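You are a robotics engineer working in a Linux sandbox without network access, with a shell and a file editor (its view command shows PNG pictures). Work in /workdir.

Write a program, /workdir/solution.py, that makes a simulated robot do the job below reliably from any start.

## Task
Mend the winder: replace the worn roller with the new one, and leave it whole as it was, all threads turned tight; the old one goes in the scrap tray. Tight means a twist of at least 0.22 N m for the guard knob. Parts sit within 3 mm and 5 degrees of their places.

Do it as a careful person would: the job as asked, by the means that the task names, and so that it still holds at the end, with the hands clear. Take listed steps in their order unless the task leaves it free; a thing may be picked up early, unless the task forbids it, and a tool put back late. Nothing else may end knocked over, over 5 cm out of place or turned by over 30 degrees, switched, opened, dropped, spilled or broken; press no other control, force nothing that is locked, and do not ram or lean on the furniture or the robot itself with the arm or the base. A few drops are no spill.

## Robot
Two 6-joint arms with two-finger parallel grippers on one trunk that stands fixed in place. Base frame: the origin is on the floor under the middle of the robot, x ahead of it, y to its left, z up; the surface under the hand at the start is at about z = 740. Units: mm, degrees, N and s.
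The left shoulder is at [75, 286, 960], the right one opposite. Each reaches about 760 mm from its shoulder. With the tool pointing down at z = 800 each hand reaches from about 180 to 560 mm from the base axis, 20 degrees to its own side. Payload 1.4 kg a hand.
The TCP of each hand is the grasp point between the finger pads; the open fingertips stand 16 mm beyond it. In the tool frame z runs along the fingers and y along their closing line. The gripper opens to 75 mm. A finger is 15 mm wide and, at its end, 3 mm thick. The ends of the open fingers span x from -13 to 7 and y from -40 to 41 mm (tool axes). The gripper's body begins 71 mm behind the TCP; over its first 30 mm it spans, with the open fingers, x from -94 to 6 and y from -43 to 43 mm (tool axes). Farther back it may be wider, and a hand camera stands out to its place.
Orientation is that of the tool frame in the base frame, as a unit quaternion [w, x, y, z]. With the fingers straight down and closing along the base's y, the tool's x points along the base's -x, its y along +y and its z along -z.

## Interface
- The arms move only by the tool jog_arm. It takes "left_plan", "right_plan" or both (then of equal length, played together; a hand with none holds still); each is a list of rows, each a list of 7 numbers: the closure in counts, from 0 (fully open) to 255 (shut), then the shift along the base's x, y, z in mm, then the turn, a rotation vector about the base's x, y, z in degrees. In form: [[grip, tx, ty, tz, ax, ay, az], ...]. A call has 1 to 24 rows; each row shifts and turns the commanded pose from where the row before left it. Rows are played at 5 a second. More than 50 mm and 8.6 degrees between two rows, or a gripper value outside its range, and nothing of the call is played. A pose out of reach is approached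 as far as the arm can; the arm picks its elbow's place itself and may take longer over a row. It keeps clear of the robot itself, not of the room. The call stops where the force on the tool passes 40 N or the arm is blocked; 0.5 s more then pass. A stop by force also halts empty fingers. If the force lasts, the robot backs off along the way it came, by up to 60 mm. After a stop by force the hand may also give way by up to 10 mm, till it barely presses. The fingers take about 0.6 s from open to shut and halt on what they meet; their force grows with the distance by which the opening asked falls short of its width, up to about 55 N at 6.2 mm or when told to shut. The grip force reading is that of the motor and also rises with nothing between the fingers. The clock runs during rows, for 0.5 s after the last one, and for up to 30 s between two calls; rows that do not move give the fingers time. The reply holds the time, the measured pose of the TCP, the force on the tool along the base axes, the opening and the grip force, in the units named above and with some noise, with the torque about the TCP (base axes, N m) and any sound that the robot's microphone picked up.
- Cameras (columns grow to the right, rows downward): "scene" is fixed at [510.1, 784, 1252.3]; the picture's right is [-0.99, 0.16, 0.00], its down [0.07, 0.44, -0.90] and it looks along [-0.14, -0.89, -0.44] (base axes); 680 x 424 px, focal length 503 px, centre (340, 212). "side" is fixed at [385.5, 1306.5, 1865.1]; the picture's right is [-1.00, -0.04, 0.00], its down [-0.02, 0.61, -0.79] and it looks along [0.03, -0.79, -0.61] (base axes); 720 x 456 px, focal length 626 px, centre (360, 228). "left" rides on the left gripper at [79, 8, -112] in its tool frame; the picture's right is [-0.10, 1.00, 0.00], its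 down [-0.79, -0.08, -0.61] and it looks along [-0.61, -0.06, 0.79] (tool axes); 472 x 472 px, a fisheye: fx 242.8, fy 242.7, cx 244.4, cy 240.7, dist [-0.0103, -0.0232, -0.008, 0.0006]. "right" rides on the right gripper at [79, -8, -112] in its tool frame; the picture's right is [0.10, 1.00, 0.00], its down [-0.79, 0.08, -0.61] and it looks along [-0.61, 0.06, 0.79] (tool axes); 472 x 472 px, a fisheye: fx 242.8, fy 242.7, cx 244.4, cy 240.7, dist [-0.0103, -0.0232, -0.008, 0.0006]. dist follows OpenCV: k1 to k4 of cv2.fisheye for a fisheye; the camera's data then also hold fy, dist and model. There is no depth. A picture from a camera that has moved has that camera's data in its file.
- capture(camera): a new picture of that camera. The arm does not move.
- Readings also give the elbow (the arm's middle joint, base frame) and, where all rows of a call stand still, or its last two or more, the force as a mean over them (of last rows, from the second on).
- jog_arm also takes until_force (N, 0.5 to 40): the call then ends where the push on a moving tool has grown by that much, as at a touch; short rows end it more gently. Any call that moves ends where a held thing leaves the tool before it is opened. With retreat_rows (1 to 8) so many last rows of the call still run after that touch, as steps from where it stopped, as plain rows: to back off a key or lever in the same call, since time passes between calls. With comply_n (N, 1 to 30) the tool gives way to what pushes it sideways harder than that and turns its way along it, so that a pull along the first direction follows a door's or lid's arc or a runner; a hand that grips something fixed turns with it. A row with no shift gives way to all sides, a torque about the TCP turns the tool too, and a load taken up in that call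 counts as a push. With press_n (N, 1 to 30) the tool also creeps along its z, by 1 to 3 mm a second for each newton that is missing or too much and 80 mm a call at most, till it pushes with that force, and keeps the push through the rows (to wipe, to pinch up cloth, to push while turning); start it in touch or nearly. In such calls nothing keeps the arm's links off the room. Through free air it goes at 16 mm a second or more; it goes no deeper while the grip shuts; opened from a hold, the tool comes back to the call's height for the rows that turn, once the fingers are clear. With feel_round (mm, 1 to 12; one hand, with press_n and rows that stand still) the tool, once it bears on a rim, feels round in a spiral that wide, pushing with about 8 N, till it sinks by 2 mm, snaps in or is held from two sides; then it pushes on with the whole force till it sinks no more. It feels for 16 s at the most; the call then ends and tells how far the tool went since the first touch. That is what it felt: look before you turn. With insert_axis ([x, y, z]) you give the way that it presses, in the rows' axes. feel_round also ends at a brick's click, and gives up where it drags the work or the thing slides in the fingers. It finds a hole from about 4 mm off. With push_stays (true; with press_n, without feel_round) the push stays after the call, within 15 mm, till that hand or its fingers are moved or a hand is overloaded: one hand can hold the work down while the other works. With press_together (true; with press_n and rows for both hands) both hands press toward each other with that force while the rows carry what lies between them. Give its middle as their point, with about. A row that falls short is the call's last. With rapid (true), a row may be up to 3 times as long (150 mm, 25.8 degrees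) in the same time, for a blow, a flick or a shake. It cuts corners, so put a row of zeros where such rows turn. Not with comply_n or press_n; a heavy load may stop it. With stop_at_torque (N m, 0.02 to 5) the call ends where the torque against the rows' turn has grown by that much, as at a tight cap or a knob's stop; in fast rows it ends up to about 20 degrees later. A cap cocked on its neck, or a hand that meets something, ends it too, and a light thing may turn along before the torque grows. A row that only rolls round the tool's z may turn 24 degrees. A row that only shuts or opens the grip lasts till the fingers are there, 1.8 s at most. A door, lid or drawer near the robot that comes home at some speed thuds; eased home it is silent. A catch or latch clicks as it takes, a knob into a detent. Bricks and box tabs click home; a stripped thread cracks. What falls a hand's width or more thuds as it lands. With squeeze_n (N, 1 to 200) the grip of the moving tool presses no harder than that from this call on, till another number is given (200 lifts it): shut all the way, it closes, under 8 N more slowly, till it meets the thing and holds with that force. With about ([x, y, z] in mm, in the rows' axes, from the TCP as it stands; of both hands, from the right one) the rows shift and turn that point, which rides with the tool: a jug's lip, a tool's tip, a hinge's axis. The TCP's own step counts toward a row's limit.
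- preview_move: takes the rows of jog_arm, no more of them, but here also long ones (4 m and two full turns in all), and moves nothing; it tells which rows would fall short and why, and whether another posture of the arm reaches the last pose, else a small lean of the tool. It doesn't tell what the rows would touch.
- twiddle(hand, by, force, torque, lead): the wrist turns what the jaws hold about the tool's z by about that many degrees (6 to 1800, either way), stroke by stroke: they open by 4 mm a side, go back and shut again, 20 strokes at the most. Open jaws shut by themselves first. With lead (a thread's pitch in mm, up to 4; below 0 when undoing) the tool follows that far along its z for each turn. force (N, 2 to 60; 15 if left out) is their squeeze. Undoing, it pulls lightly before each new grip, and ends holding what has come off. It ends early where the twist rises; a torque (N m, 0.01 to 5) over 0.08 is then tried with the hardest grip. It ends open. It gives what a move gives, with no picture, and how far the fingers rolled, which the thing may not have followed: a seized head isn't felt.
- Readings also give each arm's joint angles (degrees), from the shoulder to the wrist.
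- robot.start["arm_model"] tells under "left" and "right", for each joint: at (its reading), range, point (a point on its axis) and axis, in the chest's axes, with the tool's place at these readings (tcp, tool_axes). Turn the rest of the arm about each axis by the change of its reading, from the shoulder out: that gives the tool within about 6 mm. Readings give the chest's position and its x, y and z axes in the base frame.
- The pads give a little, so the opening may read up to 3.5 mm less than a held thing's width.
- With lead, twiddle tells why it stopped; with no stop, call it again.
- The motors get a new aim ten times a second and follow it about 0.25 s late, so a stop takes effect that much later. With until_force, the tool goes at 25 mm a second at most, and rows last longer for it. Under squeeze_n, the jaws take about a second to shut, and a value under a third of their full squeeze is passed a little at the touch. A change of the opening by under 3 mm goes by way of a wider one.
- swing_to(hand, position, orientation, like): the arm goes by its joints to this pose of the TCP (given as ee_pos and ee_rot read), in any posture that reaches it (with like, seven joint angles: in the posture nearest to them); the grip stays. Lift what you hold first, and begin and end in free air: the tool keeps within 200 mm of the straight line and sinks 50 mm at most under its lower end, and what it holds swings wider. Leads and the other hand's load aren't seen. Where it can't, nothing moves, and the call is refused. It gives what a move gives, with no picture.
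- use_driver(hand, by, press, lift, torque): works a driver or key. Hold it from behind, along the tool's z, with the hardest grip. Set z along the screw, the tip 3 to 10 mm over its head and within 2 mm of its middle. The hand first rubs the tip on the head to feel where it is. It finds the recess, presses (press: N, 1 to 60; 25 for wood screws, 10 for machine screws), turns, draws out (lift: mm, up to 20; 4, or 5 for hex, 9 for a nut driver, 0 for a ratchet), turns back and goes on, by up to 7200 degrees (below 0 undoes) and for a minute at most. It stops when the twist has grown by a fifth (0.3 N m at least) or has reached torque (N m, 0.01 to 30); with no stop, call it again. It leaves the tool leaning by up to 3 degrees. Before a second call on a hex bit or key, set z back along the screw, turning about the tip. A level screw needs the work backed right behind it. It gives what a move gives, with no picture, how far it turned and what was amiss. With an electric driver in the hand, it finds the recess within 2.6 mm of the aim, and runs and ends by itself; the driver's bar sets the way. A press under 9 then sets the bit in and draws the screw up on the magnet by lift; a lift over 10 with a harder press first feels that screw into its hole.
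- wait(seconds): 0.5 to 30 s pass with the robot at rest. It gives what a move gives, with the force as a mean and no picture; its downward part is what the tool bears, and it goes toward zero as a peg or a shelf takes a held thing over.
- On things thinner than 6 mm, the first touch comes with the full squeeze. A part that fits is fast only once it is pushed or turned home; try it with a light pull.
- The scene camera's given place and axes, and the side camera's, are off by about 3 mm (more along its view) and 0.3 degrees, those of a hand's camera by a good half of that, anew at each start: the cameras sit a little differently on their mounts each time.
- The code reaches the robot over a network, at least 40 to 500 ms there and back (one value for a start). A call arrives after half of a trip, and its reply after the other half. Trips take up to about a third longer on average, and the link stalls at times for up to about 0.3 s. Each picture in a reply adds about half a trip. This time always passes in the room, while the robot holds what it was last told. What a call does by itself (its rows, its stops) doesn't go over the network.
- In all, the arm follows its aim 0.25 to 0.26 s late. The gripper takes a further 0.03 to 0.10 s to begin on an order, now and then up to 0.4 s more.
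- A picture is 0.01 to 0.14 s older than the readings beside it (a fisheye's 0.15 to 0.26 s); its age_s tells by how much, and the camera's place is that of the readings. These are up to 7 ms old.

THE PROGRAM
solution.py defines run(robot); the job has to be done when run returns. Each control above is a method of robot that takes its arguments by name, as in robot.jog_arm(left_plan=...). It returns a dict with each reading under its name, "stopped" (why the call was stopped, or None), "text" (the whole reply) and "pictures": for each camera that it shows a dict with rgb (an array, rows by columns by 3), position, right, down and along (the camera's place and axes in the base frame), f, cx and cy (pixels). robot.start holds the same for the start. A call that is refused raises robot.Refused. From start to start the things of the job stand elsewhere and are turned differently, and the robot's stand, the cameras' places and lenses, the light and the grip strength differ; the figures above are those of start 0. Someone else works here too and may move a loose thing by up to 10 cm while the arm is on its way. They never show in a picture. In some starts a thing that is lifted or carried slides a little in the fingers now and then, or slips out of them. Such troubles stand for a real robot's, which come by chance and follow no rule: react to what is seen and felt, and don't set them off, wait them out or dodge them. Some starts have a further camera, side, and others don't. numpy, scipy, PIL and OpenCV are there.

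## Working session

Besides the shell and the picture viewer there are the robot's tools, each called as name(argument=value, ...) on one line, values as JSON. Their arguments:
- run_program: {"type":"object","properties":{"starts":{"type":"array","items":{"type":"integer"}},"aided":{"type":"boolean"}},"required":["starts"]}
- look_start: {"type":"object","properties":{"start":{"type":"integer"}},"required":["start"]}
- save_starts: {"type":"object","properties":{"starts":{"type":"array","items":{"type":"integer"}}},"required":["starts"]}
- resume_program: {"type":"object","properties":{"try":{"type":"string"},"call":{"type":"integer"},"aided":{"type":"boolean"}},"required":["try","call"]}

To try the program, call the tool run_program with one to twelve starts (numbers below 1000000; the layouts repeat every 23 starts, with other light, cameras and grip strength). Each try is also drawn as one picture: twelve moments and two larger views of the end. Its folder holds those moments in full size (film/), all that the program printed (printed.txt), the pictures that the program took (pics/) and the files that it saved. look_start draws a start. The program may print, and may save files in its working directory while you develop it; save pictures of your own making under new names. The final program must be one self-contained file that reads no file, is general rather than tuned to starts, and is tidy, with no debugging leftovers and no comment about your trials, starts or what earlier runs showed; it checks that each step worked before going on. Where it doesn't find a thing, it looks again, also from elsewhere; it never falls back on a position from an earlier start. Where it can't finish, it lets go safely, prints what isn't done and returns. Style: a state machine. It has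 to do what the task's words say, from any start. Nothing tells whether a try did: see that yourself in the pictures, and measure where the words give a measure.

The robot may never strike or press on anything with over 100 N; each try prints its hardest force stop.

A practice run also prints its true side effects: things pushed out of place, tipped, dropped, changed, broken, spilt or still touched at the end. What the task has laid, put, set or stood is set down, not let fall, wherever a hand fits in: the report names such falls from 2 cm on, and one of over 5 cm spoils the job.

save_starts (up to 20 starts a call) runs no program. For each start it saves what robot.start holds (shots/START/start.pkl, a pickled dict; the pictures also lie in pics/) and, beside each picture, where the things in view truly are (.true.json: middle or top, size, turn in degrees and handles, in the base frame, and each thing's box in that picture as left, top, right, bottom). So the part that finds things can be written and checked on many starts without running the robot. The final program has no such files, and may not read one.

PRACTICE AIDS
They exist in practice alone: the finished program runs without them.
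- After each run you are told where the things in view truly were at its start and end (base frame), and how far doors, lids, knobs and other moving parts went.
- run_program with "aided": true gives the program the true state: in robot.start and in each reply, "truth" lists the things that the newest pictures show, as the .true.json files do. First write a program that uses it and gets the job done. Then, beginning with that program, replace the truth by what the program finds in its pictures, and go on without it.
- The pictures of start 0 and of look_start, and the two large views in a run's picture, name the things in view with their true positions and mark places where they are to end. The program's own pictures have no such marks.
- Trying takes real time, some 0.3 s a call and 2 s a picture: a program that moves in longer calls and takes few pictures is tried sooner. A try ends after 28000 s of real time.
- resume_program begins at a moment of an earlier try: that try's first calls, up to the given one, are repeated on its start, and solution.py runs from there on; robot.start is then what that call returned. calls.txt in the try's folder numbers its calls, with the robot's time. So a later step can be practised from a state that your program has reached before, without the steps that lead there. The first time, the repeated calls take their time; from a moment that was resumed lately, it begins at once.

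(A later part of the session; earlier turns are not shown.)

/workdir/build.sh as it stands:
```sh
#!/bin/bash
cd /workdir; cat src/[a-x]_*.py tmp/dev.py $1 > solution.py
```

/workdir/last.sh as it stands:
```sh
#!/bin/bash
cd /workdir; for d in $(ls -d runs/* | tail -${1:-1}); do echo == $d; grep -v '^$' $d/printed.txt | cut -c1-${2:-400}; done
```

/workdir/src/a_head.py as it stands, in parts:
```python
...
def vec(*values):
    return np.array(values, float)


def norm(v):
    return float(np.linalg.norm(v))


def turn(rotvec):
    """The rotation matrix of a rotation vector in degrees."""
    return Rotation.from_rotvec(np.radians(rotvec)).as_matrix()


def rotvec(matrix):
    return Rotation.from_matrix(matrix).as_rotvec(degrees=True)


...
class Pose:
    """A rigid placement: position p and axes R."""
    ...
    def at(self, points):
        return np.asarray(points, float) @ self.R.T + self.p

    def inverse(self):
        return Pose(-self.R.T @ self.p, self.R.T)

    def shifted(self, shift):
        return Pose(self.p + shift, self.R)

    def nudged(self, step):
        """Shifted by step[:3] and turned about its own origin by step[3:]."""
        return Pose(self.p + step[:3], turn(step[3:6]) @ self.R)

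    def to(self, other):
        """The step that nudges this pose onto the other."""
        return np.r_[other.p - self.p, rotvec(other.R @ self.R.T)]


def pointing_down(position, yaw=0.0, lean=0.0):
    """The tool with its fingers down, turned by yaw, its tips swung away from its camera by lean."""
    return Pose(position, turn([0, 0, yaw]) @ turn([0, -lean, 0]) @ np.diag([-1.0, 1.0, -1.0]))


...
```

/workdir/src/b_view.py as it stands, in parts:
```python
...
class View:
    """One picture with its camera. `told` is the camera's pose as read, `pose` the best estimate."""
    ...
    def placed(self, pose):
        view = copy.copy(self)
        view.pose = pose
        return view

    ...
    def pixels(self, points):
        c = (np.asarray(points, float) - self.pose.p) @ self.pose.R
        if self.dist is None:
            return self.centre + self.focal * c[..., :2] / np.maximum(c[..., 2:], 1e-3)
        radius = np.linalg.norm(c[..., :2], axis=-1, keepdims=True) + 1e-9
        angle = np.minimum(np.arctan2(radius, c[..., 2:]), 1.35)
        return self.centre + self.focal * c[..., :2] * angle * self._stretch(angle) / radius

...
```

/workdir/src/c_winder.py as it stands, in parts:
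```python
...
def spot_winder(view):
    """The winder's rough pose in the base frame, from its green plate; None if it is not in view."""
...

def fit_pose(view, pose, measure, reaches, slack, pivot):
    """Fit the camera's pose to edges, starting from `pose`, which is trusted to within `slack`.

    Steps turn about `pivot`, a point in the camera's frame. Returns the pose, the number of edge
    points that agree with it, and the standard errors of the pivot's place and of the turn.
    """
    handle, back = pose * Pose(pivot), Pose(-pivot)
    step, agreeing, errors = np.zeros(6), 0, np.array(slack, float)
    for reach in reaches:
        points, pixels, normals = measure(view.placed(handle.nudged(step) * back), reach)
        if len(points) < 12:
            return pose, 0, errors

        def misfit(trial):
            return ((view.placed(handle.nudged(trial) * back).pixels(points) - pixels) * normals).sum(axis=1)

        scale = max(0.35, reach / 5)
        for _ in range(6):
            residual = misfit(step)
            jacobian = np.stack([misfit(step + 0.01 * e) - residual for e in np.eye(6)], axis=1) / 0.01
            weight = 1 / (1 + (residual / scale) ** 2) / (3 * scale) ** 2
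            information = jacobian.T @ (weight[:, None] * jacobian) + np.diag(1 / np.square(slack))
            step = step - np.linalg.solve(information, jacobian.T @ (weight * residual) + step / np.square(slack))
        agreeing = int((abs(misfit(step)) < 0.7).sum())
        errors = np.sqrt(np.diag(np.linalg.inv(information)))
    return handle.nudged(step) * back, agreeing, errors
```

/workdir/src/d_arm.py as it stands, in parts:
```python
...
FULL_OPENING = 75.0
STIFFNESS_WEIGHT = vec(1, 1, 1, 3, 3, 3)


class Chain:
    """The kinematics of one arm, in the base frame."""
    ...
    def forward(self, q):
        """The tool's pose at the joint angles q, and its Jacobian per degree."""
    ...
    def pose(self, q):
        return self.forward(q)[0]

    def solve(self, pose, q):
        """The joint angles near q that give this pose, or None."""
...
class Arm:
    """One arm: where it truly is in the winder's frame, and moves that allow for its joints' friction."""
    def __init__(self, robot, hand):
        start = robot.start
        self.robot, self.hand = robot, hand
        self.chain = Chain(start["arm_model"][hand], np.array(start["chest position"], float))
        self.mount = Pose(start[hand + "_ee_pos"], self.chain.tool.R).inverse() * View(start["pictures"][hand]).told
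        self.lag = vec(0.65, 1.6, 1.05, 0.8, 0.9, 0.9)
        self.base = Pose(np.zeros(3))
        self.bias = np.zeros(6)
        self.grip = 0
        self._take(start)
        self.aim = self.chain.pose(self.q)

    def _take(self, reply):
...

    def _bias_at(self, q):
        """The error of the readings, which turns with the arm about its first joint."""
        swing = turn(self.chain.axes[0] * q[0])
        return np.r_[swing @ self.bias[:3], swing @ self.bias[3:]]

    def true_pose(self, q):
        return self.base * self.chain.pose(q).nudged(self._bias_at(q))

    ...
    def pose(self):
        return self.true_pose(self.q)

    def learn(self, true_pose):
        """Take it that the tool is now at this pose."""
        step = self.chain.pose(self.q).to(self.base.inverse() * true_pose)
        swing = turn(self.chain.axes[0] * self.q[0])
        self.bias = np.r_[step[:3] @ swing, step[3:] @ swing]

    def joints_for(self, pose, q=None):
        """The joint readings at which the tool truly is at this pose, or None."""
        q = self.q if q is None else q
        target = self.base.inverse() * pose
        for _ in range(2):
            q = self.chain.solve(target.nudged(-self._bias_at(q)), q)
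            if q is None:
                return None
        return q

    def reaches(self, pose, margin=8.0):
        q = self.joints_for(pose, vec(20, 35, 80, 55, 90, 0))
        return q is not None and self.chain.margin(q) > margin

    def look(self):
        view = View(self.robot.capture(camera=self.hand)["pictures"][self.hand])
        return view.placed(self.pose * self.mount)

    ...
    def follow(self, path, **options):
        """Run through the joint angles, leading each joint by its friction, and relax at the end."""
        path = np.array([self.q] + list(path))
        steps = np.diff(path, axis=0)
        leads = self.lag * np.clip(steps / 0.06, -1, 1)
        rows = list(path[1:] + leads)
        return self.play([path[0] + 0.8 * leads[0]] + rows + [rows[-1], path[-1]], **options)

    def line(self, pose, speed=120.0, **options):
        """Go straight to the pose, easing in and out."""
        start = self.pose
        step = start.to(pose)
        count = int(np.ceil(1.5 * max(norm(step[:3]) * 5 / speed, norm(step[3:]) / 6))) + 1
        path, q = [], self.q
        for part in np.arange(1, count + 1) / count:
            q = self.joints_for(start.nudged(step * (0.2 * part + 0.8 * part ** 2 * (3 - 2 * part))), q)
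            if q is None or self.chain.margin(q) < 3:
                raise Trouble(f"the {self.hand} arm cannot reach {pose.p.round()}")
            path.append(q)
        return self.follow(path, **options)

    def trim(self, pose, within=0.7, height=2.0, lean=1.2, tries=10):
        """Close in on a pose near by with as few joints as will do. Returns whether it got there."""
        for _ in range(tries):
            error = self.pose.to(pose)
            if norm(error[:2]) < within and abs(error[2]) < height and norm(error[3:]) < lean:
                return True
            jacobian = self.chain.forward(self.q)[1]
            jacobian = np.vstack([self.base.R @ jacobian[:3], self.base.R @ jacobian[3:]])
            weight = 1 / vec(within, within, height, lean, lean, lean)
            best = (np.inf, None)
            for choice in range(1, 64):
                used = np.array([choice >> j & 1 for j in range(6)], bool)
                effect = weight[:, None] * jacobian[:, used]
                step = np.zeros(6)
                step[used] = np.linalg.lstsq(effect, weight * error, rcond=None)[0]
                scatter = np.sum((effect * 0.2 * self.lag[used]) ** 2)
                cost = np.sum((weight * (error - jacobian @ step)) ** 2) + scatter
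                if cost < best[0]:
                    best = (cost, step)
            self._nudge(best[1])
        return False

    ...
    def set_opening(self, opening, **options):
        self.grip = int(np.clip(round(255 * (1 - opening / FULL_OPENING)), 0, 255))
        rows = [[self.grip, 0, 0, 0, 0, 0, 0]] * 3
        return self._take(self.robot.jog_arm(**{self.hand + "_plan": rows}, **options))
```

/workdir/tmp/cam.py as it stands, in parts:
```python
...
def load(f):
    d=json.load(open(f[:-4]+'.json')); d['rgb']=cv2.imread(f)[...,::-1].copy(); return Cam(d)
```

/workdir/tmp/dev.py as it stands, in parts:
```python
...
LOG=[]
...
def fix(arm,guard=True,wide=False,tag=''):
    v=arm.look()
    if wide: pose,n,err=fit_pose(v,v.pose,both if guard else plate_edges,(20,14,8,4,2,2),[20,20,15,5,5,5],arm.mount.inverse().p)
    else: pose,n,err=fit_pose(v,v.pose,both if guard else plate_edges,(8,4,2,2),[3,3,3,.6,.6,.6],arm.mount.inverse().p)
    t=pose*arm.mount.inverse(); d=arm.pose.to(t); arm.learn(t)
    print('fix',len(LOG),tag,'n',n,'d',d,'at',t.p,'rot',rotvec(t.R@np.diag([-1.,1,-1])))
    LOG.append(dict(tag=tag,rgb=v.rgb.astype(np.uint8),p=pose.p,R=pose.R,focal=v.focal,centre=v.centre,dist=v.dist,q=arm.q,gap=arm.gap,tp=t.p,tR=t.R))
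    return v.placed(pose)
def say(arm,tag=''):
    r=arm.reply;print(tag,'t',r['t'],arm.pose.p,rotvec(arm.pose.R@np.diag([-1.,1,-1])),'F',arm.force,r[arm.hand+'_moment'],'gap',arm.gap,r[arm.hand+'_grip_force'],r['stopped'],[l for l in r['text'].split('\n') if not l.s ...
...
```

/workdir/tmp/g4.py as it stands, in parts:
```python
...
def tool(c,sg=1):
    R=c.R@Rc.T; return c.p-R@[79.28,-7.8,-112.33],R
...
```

```bash
cd /workdir; ./last.sh 1 700
```

```text
== runs/008_start0
fix 0  n 264 d [15.74  2.17 -1.22 -0.75  4.01  0.46] at [-138.79 -103.65  257.54] rot [ 0.06  4.21 -1.79]
fix 1  n 313 d [ 1.42 -4.18 -2.95  0.24  0.56 -0.09] at [-19.65 -58.97 156.39] rot [ 0.2  -2.06 -0.  ]
fix 2  n 315 d [ 0.83 -0.18  0.7  -0.16 -0.11 -0.07] at [ -1.01 -57.05 134.02] rot [-0.44 -0.    0.14]
True [0.65 1.6  1.05 0.83 1.01 0.9 ]
fix 3  n 321 d [-0.79  0.02 -0.25 -0.05  0.2   0.06] at [ -0.41 -55.22 133.95] rot [-0.14 -0.12 -0.73]
fix 4  n 292 d [-0.14  0.39  0.17 -0.07 -0.18  0.15] at [ -2.55 -56.74 105.8 ] rot [-0.26  0.07  0.04]
True [0.65 1.6  1.05 0.88 1.01 0.72]
fix 5  n 292 d [-0.04  0.35 -0.24  0.11  0.03 -0.02] at [ -0.32 -55.1  105.38] rot [-0.02 -0.43 -0.82]
 t 23.2 [ -0.78 -53.73 105.19] [ 0.21 -0.38 -0.83] F [-0.84 -0.21 -0.02] [0.01, -0.05, 0.04] gap 32.7 16.5 None []
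fix 6  n 290 d [ 0.51 -0.13  0.19  0.08 -0.02 -0.04] at [ -0.27 -53.86 105.38] rot [ 0.29 -0.4  -0.88]
tw t 104.8 [  0.08 -47.21 112.7 ] [ -0.53   0.46 141.16] F [-0.59 -0.45 -0.19] [0.0, 0.02, 0.04] gap 74.6 0.1 None ['fingers rolled: -191.0', 'strokes: 5']
fix 7  n 205 d [-3.36 -8.32 -6.17  0.38  0.48  0.06] at [ -3.29 -55.54 106.52] rot [  0.23   0.21 141.23]
tw t 171.6 [  4.1  -55.42 112.07] [ -1.15  -1.67 146.32] F [1.56 1.4  0.37] [-0.04, 0.02, -0.05] gap 74.8 0.0 None ['fingers rolled: -47.0', 'strokes: 3']
fix 8  n 202 d [ 0.29 -0.17 -1.51  0.05  0.27 -0.05] at [  4.39 -55.59 110.56] rot [ -0.79  -1.62 146.27]
tw t 246.5 [ 10.18 -60.37 121.62] [ -3.12  -4.55 145.84] F [-0.55 -0.27  0.74] [0.0, 0.03, -0.04] gap 74.8 0.1 None ['fingers rolled: -3.0', 'strokes: 3']
fix 9  n 207 d [-0.1  -0.62  0.    0.08 -0.37 -0.14] at [ 10.08 -60.99 121.62] rot [ -3.56  -4.79 145.69]
tw t 275.4 [ 16.27 -57.18 129.4 ] [ -4.4   -7.6  144.51] F [0.86 0.98 0.8 ] [0.02, 0.03, -0.01] gap 0.0 30.8 the grip shut on nothing ['fingers rolled: -1.0', 'strokes: 1', 'stopped: the grip shut on nothing']
fix 10  n 216 d [-0.18  2.02 -1.42  0.24  0.18  0.36] at [ 16.08 -55.16 127.98] rot [ -4.06  -7.85 144.84]
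```

View /workdir/runs/008_start0/film.png

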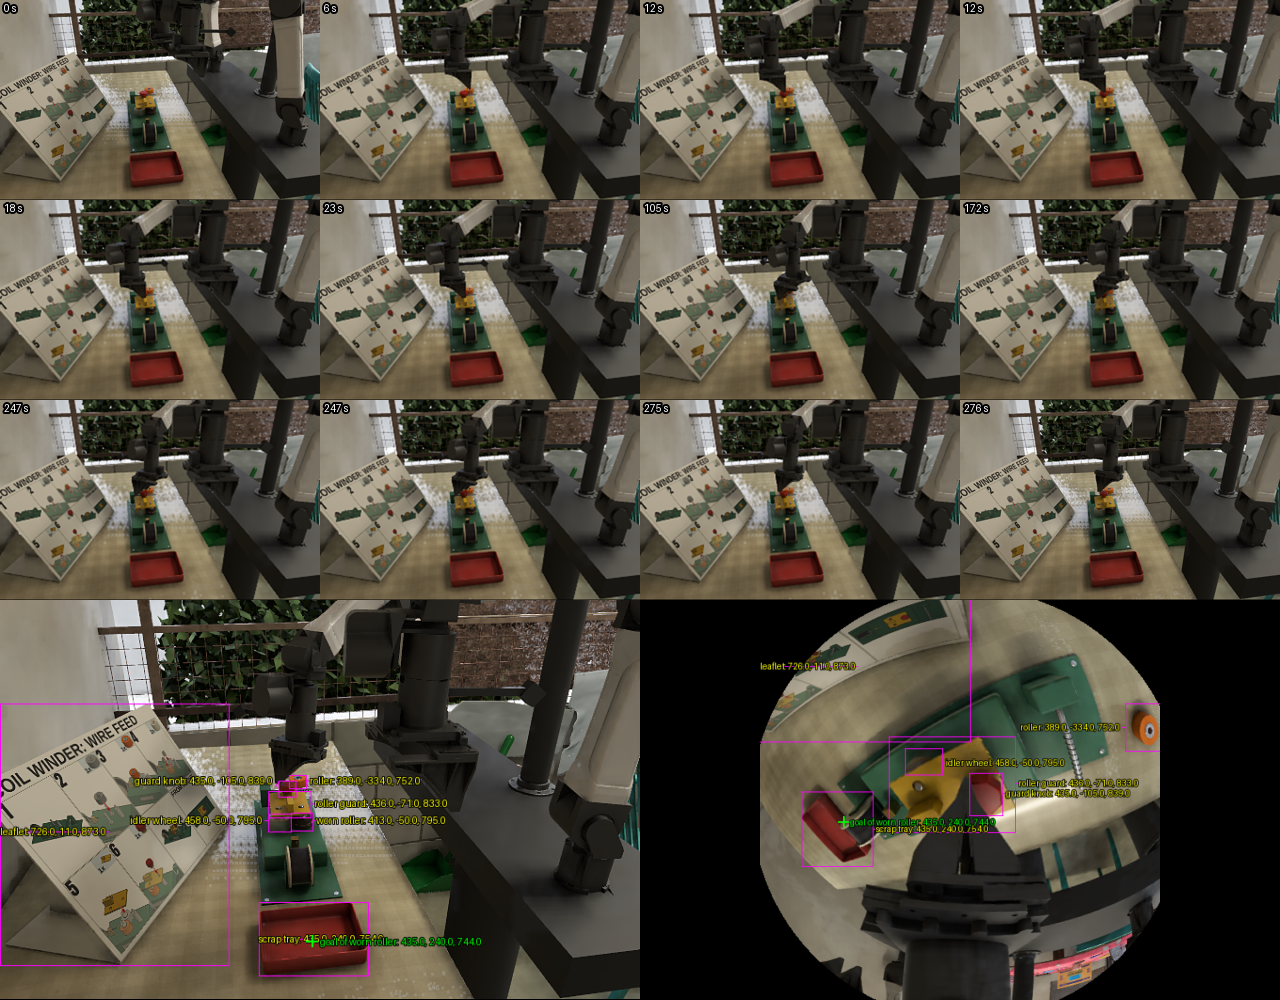

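```bash
cd /workdir; cat > tmp/t2.py <<'E'
import sys,pickle,json,glob,time
exec(''.join(open(f).read() for f in sorted(glob.glob('src/[abcd]_*.py'))))
np.set_printoptions(precision=0,suppress=True,linewidth=200)
st=pickle.load(open(f'shots/0/start.pkl','rb'))
C={h:Chain(st['arm_model'][h],vec(0,0,960)) for h in ('left','right')}
def J(h,p,yaw,lean=0):
    q=C[h].solve(pointing_down(p,yaw,lean),vec(20,35,80,55,90,0))
    return '  -  ' if q is None or q[2]<8 else ('%3.0f%s '%(q[3],'*' if abs(q[5])>111 else ' '))
yaws=[-90,-75,-60,-45,-30,0,30,60,75,90,105,120,135]
print('J5 at yaw        ',' '.join('%4d '%y for y in yaws))
for O in [(485,-50),(485,-100),(485,-150),(435,0),(435,-50),(385,-50),(385,-150)]:
    for n,d in [('knob',(0,-55,107)),('knobup',(0,-55,130)),('tab',(0,8,107)),('tabup',(0,8,130)),('collup',(-22,0,110)),('rollup',(-22,0,120))]:
        if O[0]==385 and n!='knob': continue
        print(O,'%6s'%n,' '.join(J('right',vec(*O,740)+d,y) for y in yaws))
E
python3 tmp/t2.py
```

```text
J5 at yaw          -90   -75   -60   -45   -30     0    30    60    75    90   105   120   135 
(485, -50)   knob  62    65    67    70    73    78    80    77    74    71    68    65    63  
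(485, -50) knobup  67    69    72    75    78    85    88    82    79    76    73    70    68  
(485, -50)    tab  68*   71    74    79    88     -     -     -     -     -    80    75    71  
(485, -50)  tabup  72*   75    80    86     -     -     -     -     -     -    88    80    76  
(485, -50) collup  63*   66    68    71    74    81    87    82    79    75    72    69    66  
(485, -50) rollup  65*   67    70    73    76    84     -    86    81    77    74    71    68  
(485, -100)   knob  60    62    64    66    69    72    72    70    68    65    63    61    59  
(485, -100) knobup  64    66    69    71    73    77    77    74    72    70    68    65    64  
(485, -100)    tab  63*   66    68    71    75    81    84    79    76    73    70    67    64  
(485, -100)  tabup  68*   70    73    76    80    90     -    87    82    78    75    71    69  
(485, -100) collup  60*   62    64    66    68    72    73    71    69    67    65    63    61  
(485, -100) rollup  62*   64    66    68    70    74    76    73    71    69    67    65    63  
(485, -150)   knob  59    60    62    64    66    68    68    66    64    62    60    58    56* 
(485, -150) knobup  63    65    67    69    71    73    73    70    68    66    64    62    61* 
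(485, -150)    tab  61    63    65    67    69    73    74    71    69    67    64    62    60  
(485, -150)  tabup  65    67    69    72    74    78    79    76    74    71    69    66    64  
(485, -150) collup  57    59    61    63    65    67    68    66    64    62    60    59    57  
(485, -150) rollup  59    61    63    65    67    69    70    68    66    64    62    61    59  
(435, 0)   knob  58*   60    62    64    66    70    72    71    69    67    65    63    61  
(435, 0) knobup  63*   64    66    69    71    75    77    76    74    72    69    67    65  
(435, 0)    tab  64*   66    69    72    76    89     -     -     -    82    77    73    70  
(435, 0)  tabup  68*   71    73    77    81     -     -     -     -     -    83    78    74  
(435, 0) collup  60*   62    64    67    69    75    78    78    76    73    70    68    65  
(435, 0) rollup  62*   64    66    69    71    77    81    80    78    75    72    70    67  
(435, -50)   knob  55*   57    58    60    62    65    66    64    63    61    60    58    56  
(435, -50) knobup  60*   61    63    65    66    69    70    69    67    66    64    62    61  
(435, -50)    tab  59*   61    63    65    68    72    75    73    71    69    67    64    62  
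(435, -50)  tabup  64*   65    67    70    72    77    80    78    76    74    71    69    67  
(435, -50) collup  56*   58    60    61    63    67    68    68    66    65    63    61    59  
(435, -50) rollup  58*   60    61    63    65    69    70    70    68    67    65    63    61  
(385, -50)   knob  50*   51    52    54    55    57    58    57    56    55    54    52    51  
(385, -150)   knob  47    48    49    50    51    52    52    51    50    50    49    48    47* 
```

```bash
cd /workdir; python3 - <<'E'
s=open('src/d_arm.py').read()
s=s.replace("""        self.lag = vec(""","""        to_axis = self.chain.tool.inverse().at(self.chain.points[5])
        self.hub = Pose([to_axis[0], to_axis[1], 0.0])
        self.lag = vec(""")
s=s.replace("return self.base * self.chain.pose(q).nudged(self._bias_at(q))","return self.base * (self.chain.pose(q) * self.hub).nudged(self._bias_at(q)) * self.hub.inverse()")
s=s.replace("step = self.chain.pose(self.q).to(self.base.inverse() * true_pose)","step = (self.chain.pose(self.q) * self.hub).to(self.base.inverse() * true_pose * self.hub)")
s=s.replace("target = self.base.inverse() * pose\n","target = self.base.inverse() * pose * self.hub\n")
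s=s.replace("target.nudged(-self._bias_at(q)), q)","target.nudged(-self._bias_at(q)) * self.hub.inverse(), q)")
open('src/d_arm.py','w').write(s)
s=open('tmp/dev.py').read()
s+='''
def setup(robot):
    R=Arm(robot,'right');L=Arm(robot,'left')
    robot.jog_arm(left_plan=[[0,0,20,0,0,0,0]]*10)
    W=spot_winder(View(robot.start['pictures']['right']))
    R.base=Pose(W.p).inverse(); 
    R.learn((W.inverse()*R.chain.pose(R.q)))
    fix(R,wide=True)
    R.base=Pose(R.chain.pose(R.q).p-R.pose.p).inverse(); R.bias[:3]=0
    return R,L
def mark(t): print('##',t,'call',robot_calls[0])
'''
open('tmp/dev.py','w').write(s)
E
cat > tmp/e2.py <<'E'
def main(robot):
    R,L=setup(robot)
    R.line(pointing_down([-30,-55,160],0,8)); fix(R,wide=True)
    for p,y,l in [((-20,-55,140),0,3),((-20,-55,140),-35,3),((-20,-55,140),-70,3),((-20,-55,140),35,5),((-20,-55,140),70,3),((-20,-55,140),100,3),((-20,-55,140),125,3),((-20,-55,140),0,3),((-60,-155,140),0,0),((-60,-155,140),90,0),((-20,-250,120),90,0),((-20,-250,60),90,0),((-110,-150,60),45,0),((-110,-50,60),0,0),((-110,-50,160),0,20),((-50,50,160),0,20)]:
        P=pointing_down(p,y,l)
        if R.reaches(P):
            R.line(P); fix(R,wide=True)
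    pickle.dump({k:v for k,v in robot.start.items()},open('start.pkl','wb'))
E
./build.sh tmp/e2.py
```

```text
(no output)
```

run_program(starts=[0,6,7])

```text
start 0: the program ran to its end; ended at 70 s after 39 calls; force stops 0; side effects: none; picture: runs/009_start0/film.png
truly, at the start (base frame, mm): roller middle [389.0, -334.0, 752.0], turned -133.0 degrees; idler wheel middle [458.0, -50.0, 795.0], turned -90.0 degrees; roller guard middle [435.0, -72.0, 833.0], turned -90.0 degrees; guard knob middle [435.0, -105.0, 838.0], turned -90.0 degrees; worn roller middle [413.0, -50.0, 795.0], turned -90.0 degrees; scrap tray top [435.0, 240.0, 744.0], turned 0.0 degrees; scrap tray middle [435.0, 240.0, 754.0], turned 0.0 degrees
truly, at the end (base frame, mm): roller middle [389.0, -334.0, 752.0], turned -133.0 degrees; idler wheel middle [458.0, -50.0, 795.0], turned -90.0 degrees; spacer collar middle [413.0, -50.0, 814.0], turned -90.0 degrees; roller guard middle [435.0, -72.0, 833.0], turned -90.0 degrees; guard knob middle [435.0, -105.0, 838.0], turned -90.0 degrees; worn roller middle [413.0, -50.0, 795.0], turned -90.0 degrees; scrap tray top [435.0, 240.0, 744.0], turned 0.0 degrees; scrap tray middle [435.0, 240.0, 754.0], turned 0.0 degrees; leaflet middle [726.0, 11.0, 873.0], turned -110.0 degrees
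82 137.83] rot [  3.25  -1.04 124.88]
fix 9  n 294 d [ 2.46  1.64 -0.81 -0.15 -0.32  0.04] at [-18.96 -54.87 135.2 ] rot [-0.44 -2.49  0.23]
fix 10  n 269 d [ 0.24  4.16  1.01  0.35 -0.44  0.02] at [ -60.91 -153.05  138.51] rot [ 0.23 -0.27 -0.16]
fix 11  n 204 d [-1.72 -1.77  0.27  0.16  0.59  0.06] at [ -61.59 -156.3   139.96] rot [ 0.68  0.06 90.11]
fix 12  n 121 d [ 0.2   5.31  1.75 -0.54  0.14  0.09] at [ -20.21 -244.23  117.93] rot [ 0.31  0.72 89.92]
fix 13  n 89 d [-0.41 -2.02  0.64 -0.1  -0.03 -0.2 ] at [ -25.31 -252.73   56.74] rot [ 0.5   1.11 90.11]
fix 14  n 118 d [ 1.12 -1.71  0.27 -0.17 -0.08 -0.05] at [-110.67 -153.61   58.43] rot [ 0.05  0.13 45.26]
fix 15  n 168 d [ 3.09 -7.34 -3.4   0.51 -0.42  0.36] at [-106.99  -57.54   54.77] rot [ 0.45 -0.09  0.67]
fix 16  n 269 d [-0.39  2.   -5.25  0.05  0.21  0.35] at [-109.38  -44.43  158.14] rot [  0.81 -20.17   0.55]
fix 17  n 268 d [ 1.05 -2.83 -1.34 -0.17  0.06  0.1 ] at [-49.14  48.71 157.15] rot [ -0.13 -19.89   0.43]

start 6: the program ran to its end; ended at 70 s after 39 calls; force stops 0; side effects: none; picture: runs/009_start6/film.png
truly, at the start (base frame, mm): roller middle [354.0, -427.0, 752.0], turned -75.0 degrees; idler wheel middle [508.0, -150.0, 795.0], turned -90.0 degrees; spacer collar middle [463.0, -150.0, 814.0], turned -90.0 degrees; spacer collar middle [508.0, -150.0, 814.0], turned -90.0 degrees; roller guard middle [485.0, -172.0, 833.0], turned -90.0 degrees; guard knob middle [485.0, -205.0, 838.0], turned -90.0 degrees; worn roller middle [463.0, -150.0, 795.0], turned -90.0 degrees; scrap tray top [485.0, 140.0, 744.0], turned 0.0 degrees; scrap tray middle [485.0, 140.0, 754.0], turned 0.0 degrees
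truly, at the end (base frame, mm): roller middle [354.0, -427.0, 752.0], turned -75.0 degrees; idler wheel middle [508.0, -150.0, 795.0], turned -90.0 degrees; spacer collar middle [463.0, -150.0, 814.0], turned -90.0 degrees; spacer collar middle [508.0, -150.0, 814.0], turned -90.0 degrees; roller guard middle [485.0, -172.0, 833.0], turned -90.0 degrees; guard knob middle [485.0, -205.0, 838.0], turned -90.0 degrees; worn roller middle [463.0, -150.0, 795.0], turned -90.0 degrees; scrap tray top [485.0, 140.0, 744.0], turned 0.0 degrees; scrap tray middle [485.0, 140.0, 754.0], turned 0.0 degrees; leaflet middle [768.0, -212.0, 873.0], turned -93.0 degrees
88 137.85] rot [  3.32  -1.27 124.72]
fix 9  n 297 d [ 0.86 -2.25  2.35 -0.22 -0.53  0.01] at [-19.55 -57.84 141.99] rot [-0.34 -3.5   0.15]
fix 10  n 276 d [ 0.19 -6.65 -2.    0.6  -0.27  0.06] at [ -61.15 -163.51  136.86] rot [ 0.27 -0.03  0.04]
fix 11  n 190 d [-1.23  5.82  0.01 -0.65  0.84  0.04] at [ -62.43 -148.84  139.62] rot [ 0.52  1.16 89.77]
fix 12  n 140 d [-2.65 -6.45  2.1  -0.06  0.11  0.25] at [ -24.29 -257.19  120.53] rot [ 0.42  0.51 89.93]
fix 13  n 84 d [ 0.17 -1.21  0.52 -0.11  0.13  0.03] at [ -21.97 -251.93   58.16] rot [ 0.4   0.71 90.01]
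fix 14  n 120 d [ 0.55  7.49  0.71  0.57 -0.39 -0.2 ] at [-110.45 -142.49   60.49] rot [ 0.59 -0.53 45.1 ]
fix 15  n 154 d [ 3.35  0.35 -3.18 -0.   -0.72 -0.07] at [-107.54  -51.59   54.92] rot [-0.46 -0.35  0.28]
fix 16  n 286 d [-4.62  5.14  9.16 -1.11  0.12 -0.7 ] at [-110.91  -43.71  172.36] rot [ -0.91 -20.77  -0.64]
fix 17  n 264 d [ 0.38  4.95 -0.9  -0.42  0.13  0.07] at [-51.01  53.88 156.79] rot [ -0.75 -19.66   0.17]

start 7: the program ran to its end; ended at 79 s after 39 calls; force stops 0; side effects: none; picture: runs/009_start7/film.png
truly, at the start (base frame, mm): roller middle [453.0, -425.0, 752.0], turned -31.0 degrees; idler wheel middle [508.0, -150.0, 795.0], turned -90.0 degrees; roller guard middle [485.0, -172.0, 833.0], turned -90.0 degrees; guard knob middle [485.0, -205.0, 838.0], turned -90.0 degrees; worn roller middle [463.0, -150.0, 795.0], turned -90.0 degrees; scrap tray top [485.0, 140.0, 744.0], turned 0.0 degrees; scrap tray middle [485.0, 140.0, 754.0], turned 0.0 degrees
truly, at the end (base frame, mm): roller middle [381.0, -487.0, 752.0], turned -28.0 degrees; idler wheel middle [508.0, -150.0, 795.0], turned -90.0 degrees; spacer collar middle [463.0, -150.0, 814.0], turned -90.0 degrees; roller guard middle [485.0, -172.0, 833.0], turned -90.0 degrees; guard knob middle [485.0, -205.0, 838.0], turned -90.0 degrees; worn roller middle [463.0, -150.0, 795.0], turned -90.0 degrees; scrap tray top [485.0, 140.0, 744.0], turned 0.0 degrees; scrap tray middle [485.0, 140.0, 754.0], turned 0.0 degrees; leaflet middle [748.0, -86.0, 873.0], turned -71.0 degrees
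33 139.27] rot [  3.37  -1.25 124.77]
fix 9  n 281 d [ 1.72 -2.35 -0.06 -0.2  -0.67  0.22] at [-20.52 -59.1  136.63] rot [-0.2  -3.03  0.59]
fix 10  n 261 d [ 1.41 -2.38 -1.37  0.33 -0.13 -0.19] at [ -59.38 -159.44  137.38] rot [ 0.05  0.24 -0.2 ]
fix 11  n 203 d [-1.94  2.57  0.66  0.1   0.57 -0.02] at [ -62.74 -154.03  140.59] rot [ 0.62  0.55 89.92]
fix 12  n 109 d [ 0.71 -2.66  1.24 -0.47  0.23  0.15] at [ -19.91 -253.8   118.58] rot [-0.06  0.64 90.09]
fix 13  n 87 d [ 0.44 -0.5  -0.16 -0.28 -0.01  0.11] at [ -23.2  -251.22   56.09] rot [ 0.68  0.86 89.97]
fix 14  n 119 d [-1.02  3.62  0.32  0.64 -0.23 -0.09] at [-112.77 -148.83   59.65] rot [ 0.66 -0.21 45.27]
fix 15  n 166 d [ 1.37 -1.25 -2.92  0.   -0.77  0.24] at [-107.82  -52.66   55.25] rot [-0.05 -0.67  0.52]
fix 16  n 270 d [-3.44  1.73  4.94 -0.2   0.34  0.39] at [-113.61  -48.14  165.31] rot [ -0.03 -19.97   0.38]
fix 17  n 277 d [-0.07  0.9  -1.12 -0.23 -0.07  0.08] at [-49.93  48.88 155.61] rot [ -0.32 -20.05   0.3 ]
```

```bash
cd /workdir; ./last.sh 3 700
```

```text
== runs/009_start0
fix 0  n 265 d [15.66  2.2  -1.22 -0.75  3.99  0.45] at [-138.86 -103.63  257.54] rot [ 0.07  4.2  -1.79]
fix 1  n 295 d [ 1.47 -6.06 -7.52  0.32  0.47  0.21] at [-31.02 -62.21 150.24] rot [ 0.23 -6.97  0.52]
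fix 2  n 291 d [ 0.4  -0.59  1.1  -0.21 -0.01 -0.18] at [-20.14 -56.71 138.  ] rot [-0.31 -3.02 -0.52]
fix 3  n 283 d [0.22 0.41 0.7  0.07 0.07 0.03] at [-22.37 -54.58 137.67] rot [ -1.04  -2.34 -34.7 ]
fix 4  n 250 d [ 0.13 -0.15  0.55 -0.17  0.2   0.  ] at [-22.22 -55.13 137.04] rot [ -2.66  -1.93 -69.76]
fix 5  n 290 d [-1.41 -0.3  -2.36  0.28 -0.03  0.16] at [-22.15 -55.65 132.9 ] rot [ 1.64 -4.35 35.18]
fix 6  n 270 d [-0.06 -1.03  0.24  0.02  0.3  -0.04] at [-20.79 -56.69 138.83] rot [ 2.07 -1.89 69.76]
fix 7  n 231 d [-0.62 -1.03  0.28  0.12  0.06 -0.1 ] at [-21.72 -56.98 137.29] rot [ 2.81 -1.56 99.8 ]
fix 8  n 293 d [-1.1   0.31  0.96 -0.09 -0.16 -0.09] at [-21.82 -56.82 137.83] rot [  3.25  -1.04 124.88]
fix 9  n 294 d [ 2.46  1.64 -0.81 -0.15 -0.32  0.04] at [-18.96 -54.87 135.2 ] rot [-0.44 -2.49  0.23]
fix 10  n 269 d [ 0.24  4.16  1.01  0.35 -0.44  0.02] at [ -60.91 -153.05  138.51] rot [ 0.23 -0.27 -0.16]
fix 11  n 204 d [-1.72 -1.77  0.27  0.16  0.59  0.06] at [ -61.59 -156.3   139.96] rot [ 0.68  0.06 90.11]
fix 12  n 121 d [ 0.2   5.31  1.75 -0.54  0.14  0.09] at [ -20.21 -244.23  117.93] rot [ 0.31  0.72 89.92]
fix 13  n 89 d [-0.41 -2.02  0.64 -0.1  -0.03 -0.2 ] at [ -25.31 -252.73   56.74] rot [ 0.5   1.11 90.11]
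fix 14  n 118 d [ 1.12 -1.71  0.27 -0.17 -0.08 -0.05] at [-110.67 -153.61   58.43] rot [ 0.05  0.13 45.26]
fix 15  n 168 d [ 3.09 -7.34 -3.4   0.51 -0.42  0.36] at [-106.99  -57.54   54.77] rot [ 0.45 -0.09  0.67]
fix 16  n 269 d [-0.39  2.   -5.25  0.05  0.21  0.35] at [-109.38  -44.43  158.14] rot [  0.81 -20.17   0.55]
fix 17  n 268 d [ 1.05 -2.83 -1.34 -0.17  0.06  0.1 ] at [-49.14  48.71 157.15] rot [ -0.13 -19.89   0.43]
== runs/009_start6
fix 0  n 271 d [-49.66 -20.62   0.68  -0.74  -7.6    0.16] at [-210.47 -128.06  259.45] rot [-0.4  -6.27  3.56]
fix 1  n 301 d [-2.05  7.77  7.91 -0.52  0.27 -0.03] at [-36.55 -48.33 166.02] rot [-0.88 -6.72  0.02]
fix 2  n 298 d [ 0.02 -1.8  -2.29  0.17 -0.15 -0.06] at [-22.6  -57.63 135.01] rot [-0.01 -2.59 -0.18]
fix 3  n 293 d [ 0.74 -1.45  0.1  -0.11  0.18  0.27] at [-19.57 -57.66 136.6 ] rot [ -1.36  -2.56 -34.45]
fix 4  n 254 d [ 0.68 -2.4  -0.71 -0.03  0.1  -0.06] at [-19.62 -57.52 136.79] rot [ -2.22  -2.29 -69.62]
fix 5  n 283 d [-2.2   5.63  1.24  0.17 -0.02 -0.31] at [-22.8  -49.03 138.16] rot [ 1.77 -4.31 34.4 ]
fix 6  n 269 d [ 0.11  1.4  -1.93  0.23  0.3   0.27] at [-22.45 -54.47 134.92] rot [ 2.55 -1.77 69.72]
fix 7  n 225 d [-0.37 -0.26 -0.58  0.09  0.16 -0.05] at [-20.72 -56.2  136.42] rot [ 2.79 -1.6  99.57]
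fix 8  n 294 d [-0.66 -0.82 -0.51 -0.13 -0.06 -0.04] at [-22.3  -56.88 137.85] rot [  3.32  -1.27 124.72]
fix 9  n 297 d [ 0.86 -2.25  2.35 -0.22 -0.53  0.01] at [-19.55 -57.84 141.99] rot [-0.34 -3.5   0.15]
fix 10  n 276 d [ 0.19 -6.65 -2.    0.6  -0.27  0.06] at [ -61.15 -163.51  136.86] rot [ 0.27 -0.03  0.04]
fix 11  n 190 d [-1.23  5.82  0.01 -0.65  0.84  0.04] at [ -62.43 -148.84  139.62] rot [ 0.52  1.16 89.77]
fix 12  n 140 d [-2.65 -6.45  2.1  -0.06  0.11  0.25] at [ -24.29 -257.19  120.53] rot [ 0.42  0.51 89.93]
fix 13  n 84 d [ 0.17 -1.21  0.52 -0.11  0.13  0.03] at [ -21.97 -251.93   58.16] rot [ 0.4   0.71 90.01]
fix 14  n 120 d [ 0.55  7.49  0.71  0.57 -0.39 -0.2 ] at [-110.45 -142.49   60.49] rot [ 0.59 -0.53 45.1 ]
fix 15  n 154 d [ 3.35  0.35 -3.18 -0.   -0.72 -0.07] at [-107.54  -51.59   54.92] rot [-0.46 -0.35  0.28]
fix 16  n 286 d [-4.62  5.14  9.16 -1.11  0.12 -0.7 ] at [-110.91  -43.71  172.36] rot [ -0.91 -20.77  -0.64]
fix 17  n 264 d [ 0.38  4.95 -0.9  -0.42  0.13  0.07] at [-51.01  53.88 156.79] rot [ -0.75 -19.66   0.17]
== runs/009_start7
fix 0  n 283 d [-31.42 -13.93  -1.92   2.53  -3.97  -1.03] at [-150.6  -157.94  255.38] rot [ 3.18 -4.18  0.3 ]
fix 1  n 287 d [ 0.04  0.58  4.44 -0.57  0.54 -0.09] at [-32.38 -54.82 162.61] rot [-0.71 -6.72  0.08]
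fix 2  n 284 d [ 0.85 -0.06 -1.1  -0.02 -0.09 -0.21] at [-19.98 -55.21 135.72] rot [ 0.02 -2.99 -0.27]
fix 3  n 288 d [ 0.2  -0.79 -0.3  -0.06  0.02  0.1 ] at [-20.48 -56.71 136.29] rot [ -1.15  -2.55 -34.42]
fix 4  n 247 d [ 0.56 -0.82 -0.58 -0.21  0.35 -0.12] at [-21.36 -55.66 137.56] rot [ -2.57  -1.91 -69.74]
fix 5  n 281 d [-1.69  2.72  1.26  0.44 -0.07  0.2 ] at [-23.03 -52.17 138.09] rot [ 1.98 -4.35 34.98]
fix 6  n 276 d [ 0.03  0.55 -1.4   0.17  0.38 -0.15] at [-22.22 -55.91 134.55] rot [ 2.39 -1.76 69.47]
fix 7  n 226 d [-0.84 -0.57 -0.13 -0.09  0.17 -0.07] at [-22.53 -57.6  138.33] rot [ 2.85 -1.53 99.47]
fix 8  n 292 d [-0.56  0.66  0.57 -0.05 -0.14 -0.12] at [-22.19 -56.33 139.27] rot [  3.37  -1.25 124.77]
fix 9  n 281 d [ 1.72 -2.35 -0.06 -0.2  -0.67  0.22] at [-20.52 -59.1  136.63] rot [-0.2  -3.03  0.59]
fix 10  n 261 d [ 1.41 -2.38 -1.37  0.33 -0.13 -0.19] at [ -59.38 -159.44  137.38] rot [ 0.05  0.24 -0.2 ]
fix 11  n 203 d [-1.94  2.57  0.66  0.1   0.57 -0.02] at [ -62.74 -154.03  140.59] rot [ 0.62  0.55 89.92]
fix 12  n 109 d [ 0.71 -2.66  1.24 -0.47  0.23  0.15] at [ -19.91 -253.8   118.58] rot [-0.06  0.64 90.09]
fix 13  n 87 d [ 0.44 -0.5  -0.16 -0.28 -0.01  0.11] at [ -23.2  -251.22   56.09] rot [ 0.68  0.86 89.97]
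fix 14  n 119 d [-1.02  3.62  0.32  0.64 -0.23 -0.09] at [-112.77 -148.83   59.65] rot [ 0.66 -0.21 45.27]
fix 15  n 166 d [ 1.37 -1.25 -2.92  0.   -0.77  0.24] at [-107.82  -52.66   55.25] rot [-0.05 -0.67  0.52]
fix 16  n 270 d [-3.44  1.73  4.94 -0.2   0.34  0.39] at [-113.61  -48.14  165.31] rot [ -0.03 -19.97   0.38]
fix 17  n 277 d [-0.07  0.9  -1.12 -0.23 -0.07  0.08] at [-49.93  48.88 155.61] rot [ -0.32 -20.05   0.3 ]
```

```bash
cd /workdir; cat > tmp/t3.py <<'E'
import sys,pickle,json,glob,time
exec(''.join(open(f).read() for f in sorted(glob.glob('src/[abcd]_*.py'))))
np.set_printoptions(precision=2,suppress=True,linewidth=200)
for s,O in ((0,(435,-50,740)),(6,(485,-150,740)),(7,(485,-150,740))):
    st=pickle.load(open(f'runs/009_start{s}/start.pkl','rb'));L=pickle.load(open(f'runs/009_start{s}/log.pkl','rb'))
    C=Chain(st['arm_model']['right'],np.array(st['chest position']))
    for name,sig in dict(a=[3]*6+[30]*3+[1e-3]*3+[1e-3]*3,b=[3]*6+[30]*3+[2]*3+[1e-3]*3,c=[3]*6+[30]*3+[2]*3+[2]*3).items():
        def res(x):
            r=[]
            for l in L:
                q=l['q']; T,Jc=C.forward(q); g=Jc[2,1:4]/5
                p=C.pose(q+x[:6]+np.r_[0,x[12:15]*g,0,0])*Pose(x[9:12]); e=p.shifted(x[6:9]-O).to(Pose(l['tp'],l['tR'])); r.append(e/[.6,.6,.6,.15,.15,.15])
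            return np.r_[np.concatenate(r),x/sig]
        S=least_squares(res,np.zeros(15),loss='soft_l1');e=S.fun[:-15].reshape(-1,6)*[.6,.6,.6,.15,.15,.15]
        print(s,name,S.x,'rms',e.std(0))
    if s==6: print(e)
E
python3 tmp/t3.py
```

```text
0 a [-0.85  0.6  -0.21  4.03 -1.46  1.68 14.38 -1.46 -3.6  -0.    0.   -0.   -0.   -0.   -0.  ] rms [1.06 1.12 1.04 0.22 0.27 0.1 ]
0 b [-0.87  0.61 -0.6   4.41 -1.46  1.63 13.95 -2.37 -8.08 -0.88  1.08 -2.92 -0.   -0.   -0.  ] rms [0.56 1.1  1.13 0.22 0.27 0.1 ]
0 c [-0.87 -0.1  -0.51  4.26 -1.46  1.64 14.49 -2.03 -6.42 -0.74  1.07 -1.49 -0.45 -0.2  -0.52] rms [0.63 1.12 0.93 0.21 0.23 0.1 ]
6 a [  0.46  -0.46   0.65  -7.21   1.8   -2.73 -28.46   3.9    6.16  -0.     0.    -0.    -0.    -0.    -0.  ] rms [1.05 1.36 0.95 0.22 0.4  0.11]
6 b [  0.47  -0.49   0.4   -6.92   1.8   -2.73 -28.69   3.12   1.56  -1.26   0.56  -3.26  -0.    -0.    -0.  ] rms [0.74 1.07 1.03 0.22 0.4  0.11]
6 c [  0.46  -1.69   0.64  -6.68   1.8   -2.74 -27.56   3.44   0.6   -1.16   0.55  -2.13  -0.62   0.07  -0.29] rms [0.82 1.06 0.94 0.22 0.37 0.11]
[[ 1.96  0.26 -0.52  0.4  -0.04  0.06]
 [-0.71  0.36  0.02 -0.   -0.16  0.05]
 [-1.17 -0.51 -0.22 -0.03 -0.27 -0.15]
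 [-0.28 -0.1   0.19 -0.16 -0.19  0.1 ]
 [ 0.98 -1.01  0.32 -0.26 -0.14 -0.01]
 [-0.74 -0.62 -0.03  0.05  0.09 -0.18]
 [-0.14 -0.08 -0.22  0.13  0.38 -0.01]
 [ 0.18 -0.34 -0.29  0.19  0.52 -0.09]
 [ 0.02 -0.47 -0.16  0.02  0.43 -0.16]
 [-1.32 -0.51 -0.18  0.05 -0.2  -0.02]
 [ 0.26 -0.26 -0.41  0.45 -0.32 -0.08]
 [ 0.87  1.5   0.12 -0.17  0.57 -0.05]
 [ 0.34  1.81  1.94 -0.07  0.59  0.22]
 [-0.01  0.17  2.28 -0.19  0.72  0.25]
 [-0.95  1.27  2.7   0.23  0.53  0.06]
 [ 1.1  -2.84 -0.09  0.12 -0.24 -0.03]
 [ 0.1   1.37 -0.12 -0.1  -0.18  0.05]
 [-0.04  0.76 -0.45 -0.43 -0.36  0.05]]
7 a [ -0.72  -0.33  -0.08  -2.71  -2.33   0.57 -12.53  -2.04  -1.85  -0.     0.     0.    -0.    -0.    -0.  ] rms [0.71 0.74 0.73 0.21 0.38 0.1 ]
7 b [ -0.66  -0.34  -0.43  -2.35  -2.32   0.62 -12.96  -3.    -4.76  -0.88   0.44  -1.26  -0.    -0.    -0.  ] rms [0.41 0.6  0.77 0.21 0.38 0.1 ]
7 c [ -0.62  -1.78   0.48  -1.73  -2.32   0.66 -11.64  -3.03  -6.55  -0.72   0.41  -0.13  -0.77   1.2   -2.01] rms [0.37 0.64 0.81 0.21 0.3  0.1 ]
```

```bash
cd /workdir; python3 - <<'E'
s=open('src/c_winder.py').read()
i=s.index('def fit_pose')
s=s[:i]+'''def fit_edges(misfit_at, reaches, doubt):
    """Find the step that lays a model's outline on a picture's edges.

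    `misfit_at(step, reach)` looks for edges about the model moved by the step and returns a function
    that gives their distances in pixels for any step. `doubt` is the step's covariance beforehand.
    Returns the step, its covariance, and the number of edge points that agree with it.
    """
    size, prior = len(doubt), np.linalg.inv(doubt)
    step = np.zeros(size)
    for reach in reaches:
        misfit = misfit_at(step, reach)
        if len(misfit(step)) < 8:
            return np.zeros(size), doubt, 0
        scale = max(0.35, reach / 5)
        for _ in range(5):
            residual = misfit(step)
            jacobian = np.stack([misfit(step + 0.01 * e) - residual for e in np.eye(size)], axis=1) / 0.01
            weight = 1 / (1 + (residual / scale) ** 2) / (2 * scale) ** 2
            information = jacobian.T @ (weight[:, None] * jacobian) + prior
            step = step - np.linalg.solve(information, jacobian.T @ (weight * residual) + prior @ step)
    return step, np.linalg.inv(information), int((abs(misfit(step)) < 0.7).sum())


def distances(view, points, pixels, normals):
    return ((view.pixels(points) - pixels) * normals).sum(axis=1)


'''
open('src/c_winder.py','w').write(s)
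s=open('src/d_arm.py').read()
s=s.replace("STIFFNESS_WEIGHT = vec(1, 1, 1, 3, 3, 3)\n","""LOCAL_DOUBT = vec(1.3, 1.3, 1.3, 0.35, 0.35, 0.2)
""")
s=s.replace("""        to_axis = self.chain.tool.inverse().at(self.chain.points[5])
        self.hub = Pose([to_axis[0], to_axis[1], 0.0])
""","")
s=s.replace("""        self.base = Pose(np.zeros(3))
        self.bias = np.zeros(6)
""","""        self.winder = Pose(np.zeros(3))
        self.errors = np.zeros(16)
        self.doubt = np.diag(np.r_[1, 1, 1, 4, 2, 2, 40, 40, 8, 4, LOCAL_DOUBT] ** 2)
""")
s=s.replace("""        self.aim = self.chain.pose(self.q)
""","""        self.aim = self.last_seen = self.chain.pose(self.q)
""")
i=s.index("    def _bias_at");j=s.index("    def reaches")
s=s[:i]+'''    def _base(self, errors):
        """The arm's base frame as seen from the winder."""
        return Pose(errors[6:9], turn([0, 0, errors[9]])) * self.winder.inverse()

    def _true_pose(self, q, errors):
        """Errors: the joints' offsets (6), the base's shift and turn (4), and a local rest (6)."""
        return (self._base(errors) * self.chain.pose(q + errors[:6])).nudged(errors[10:])

    @property
    def pose(self):
        return self._true_pose(self.q, self.errors)

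    def joints_for(self, pose, q=None):
        """The joint readings at which the tool truly is at this pose, or None."""
        target = self._base(self.errors).inverse() * pose.nudged(-self.errors[10:])
        q = self.chain.solve(target, (self.q if q is None else q) + self.errors[:6])
        return None if q is None else q - self.errors[:6]

    def locate(self, view, edges_of):
        """Correct the readings by the winder's edges in a new picture. Returns how many edge points agree."""
        here = self.chain.pose(self.q)
        moved = self.last_seen.to(here)
        kept = 0.95 * np.exp(-norm(moved[:3]) / 200 - norm(moved[3:]) / 90)
        fading = np.r_[np.ones(10), np.full(6, kept)]
        self.last_seen = here
        self.errors = self.errors * fading
        self.doubt = self.doubt * np.outer(fading, fading)
        self.doubt[10:, 10:] += np.diag(LOCAL_DOUBT ** 2 * (1 - kept ** 2))
        pose = self.pose
        effect = np.stack([pose.to(self._true_pose(self.q, self.errors + 0.01 * e)) for e in np.eye(16)], axis=1) / 0.01
        before = effect @ self.doubt @ effect.T

        def misfit_at(step, reach):
            edges = edges_of(view.placed(pose.nudged(step) * self.mount), reach)
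            return lambda trial: distances(view.placed(pose.nudged(trial) * self.mount), *edges)

        reaches = (22, 14, 8, 4, 2, 2) if np.trace(before[:3, :3]) > 40 else (8, 4, 2, 2)
        step, after, agreeing = fit_edges(misfit_at, reaches, before)
        if agreeing >= 40:
            gain = self.doubt @ effect.T @ np.linalg.inv(before)
            self.errors = self.errors + gain @ step
            self.errors[10:] += self.pose.to(pose.nudged(step))
            self.doubt = self.doubt - gain @ (before - after) @ gain.T
        view.pose = self.pose * self.mount
        return agreeing

'''+s[j:]
s=s.replace("""            jacobian = np.vstack([self.base.R @ jacobian[:3], self.base.R @ jacobian[3:]])
""","""            axes = self._base(self.errors).R
            jacobian = np.vstack([axes @ jacobian[:3], axes @ jacobian[3:]])
""")
s=s.replace("""    def line(self, pose, speed=120.0, **options):
        \"\"\"Go straight to the pose, easing in and out.\"\"\"
        start = self.pose
        step = start.to(pose)
        count = int(np.ceil(1.5 * max(norm(step[:3]) * 5 / speed, norm(step[3:]) / 6))) + 1
""","""    def line(self, pose, speed=120.0, start=None, **options):
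        \"\"\"Go straight to the pose, easing in and out.\"\"\"
        start = start or self.pose
        step = start.to(pose)
        count = int(np.ceil(1.4 * max(norm(step[:3]) * 5 / speed, norm(step[3:]) / 7.5))) + 1
""")
open('src/d_arm.py','w').write(s)
s=open('tmp/dev.py').read()
i=s.index('def fix');j=s.index('def say')
s=s[:i]+'''def fix(arm,guard=True,tag='',quiet=False):
    v=arm.look(); p0=arm.pose
    n=arm.locate(v,both if guard else plate_edges); t=arm.pose;pose=v.pose
    if not quiet: print('fix',len(LOG),tag,'n',n,'d',p0.to(t)[:3],'at',t.p,'rot',rotvec(t.R@np.diag([-1.,1,-1])))
    LOG.append(dict(tag=tag,rgb=v.rgb.astype(np.uint8),p=pose.p,R=pose.R,focal=v.focal,centre=v.centre,dist=v.dist,q=arm.q,gap=arm.gap,tp=t.p,tR=t.R))
    return v
'''+s[j:s.index('def setup')]+'''
def setup(robot):
    R=Arm(robot,'right');L=Arm(robot,'left')
    robot.jog_arm(left_plan=[[0,0,20,0,0,0,0]]*10)
    R.winder=L.winder=spot_winder(View(robot.start['pictures']['right']))
    fix(R)
    return R,L
'''
open('tmp/dev.py','w').write(s)
E
cat > tmp/e3.py <<'E'
def main(robot):
    R,L=setup(robot)
    R.line(pointing_down([-30,-55,160],0,8)); fix(R)
    R.set_opening(48)
    R.line(pointing_down([0,-55,130],-20)); fix(R)
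    R.trim(pointing_down([0,-55,130],-20))
    z=106
    for i in range(22):
        A=pointing_down([0,-55,z],-20)
        R.line(A,speed=40); fix(R,quiet=True); R.trim(A,within=1); 
        R.set_opening(0,squeeze_n=25); say(R,'grip')
        z0=R.pose.p[2]
        R.line(pointing_down([0,-55,z0+.6],115),start=pointing_down([0,-55,z0],-20)); say(R,'turned'); fix(R,tag='turned',quiet=True)
        z0=R.pose.p[2]
        R.follow([R.joints_for(R.pose.shifted([0,0,d])) for d in (2,4,6)]); say(R,'pull')
        if R.pose.p[2]-z0>3.5:
            fix(R,tag='free');break
        R.set_opening(48)
        z+=.55
    R.line(R.pose.shifted([0,0,25]),speed=40); fix(R,tag='lifted'); say(R)
E
./build.sh tmp/e3.py
```

```text
(no output)
```

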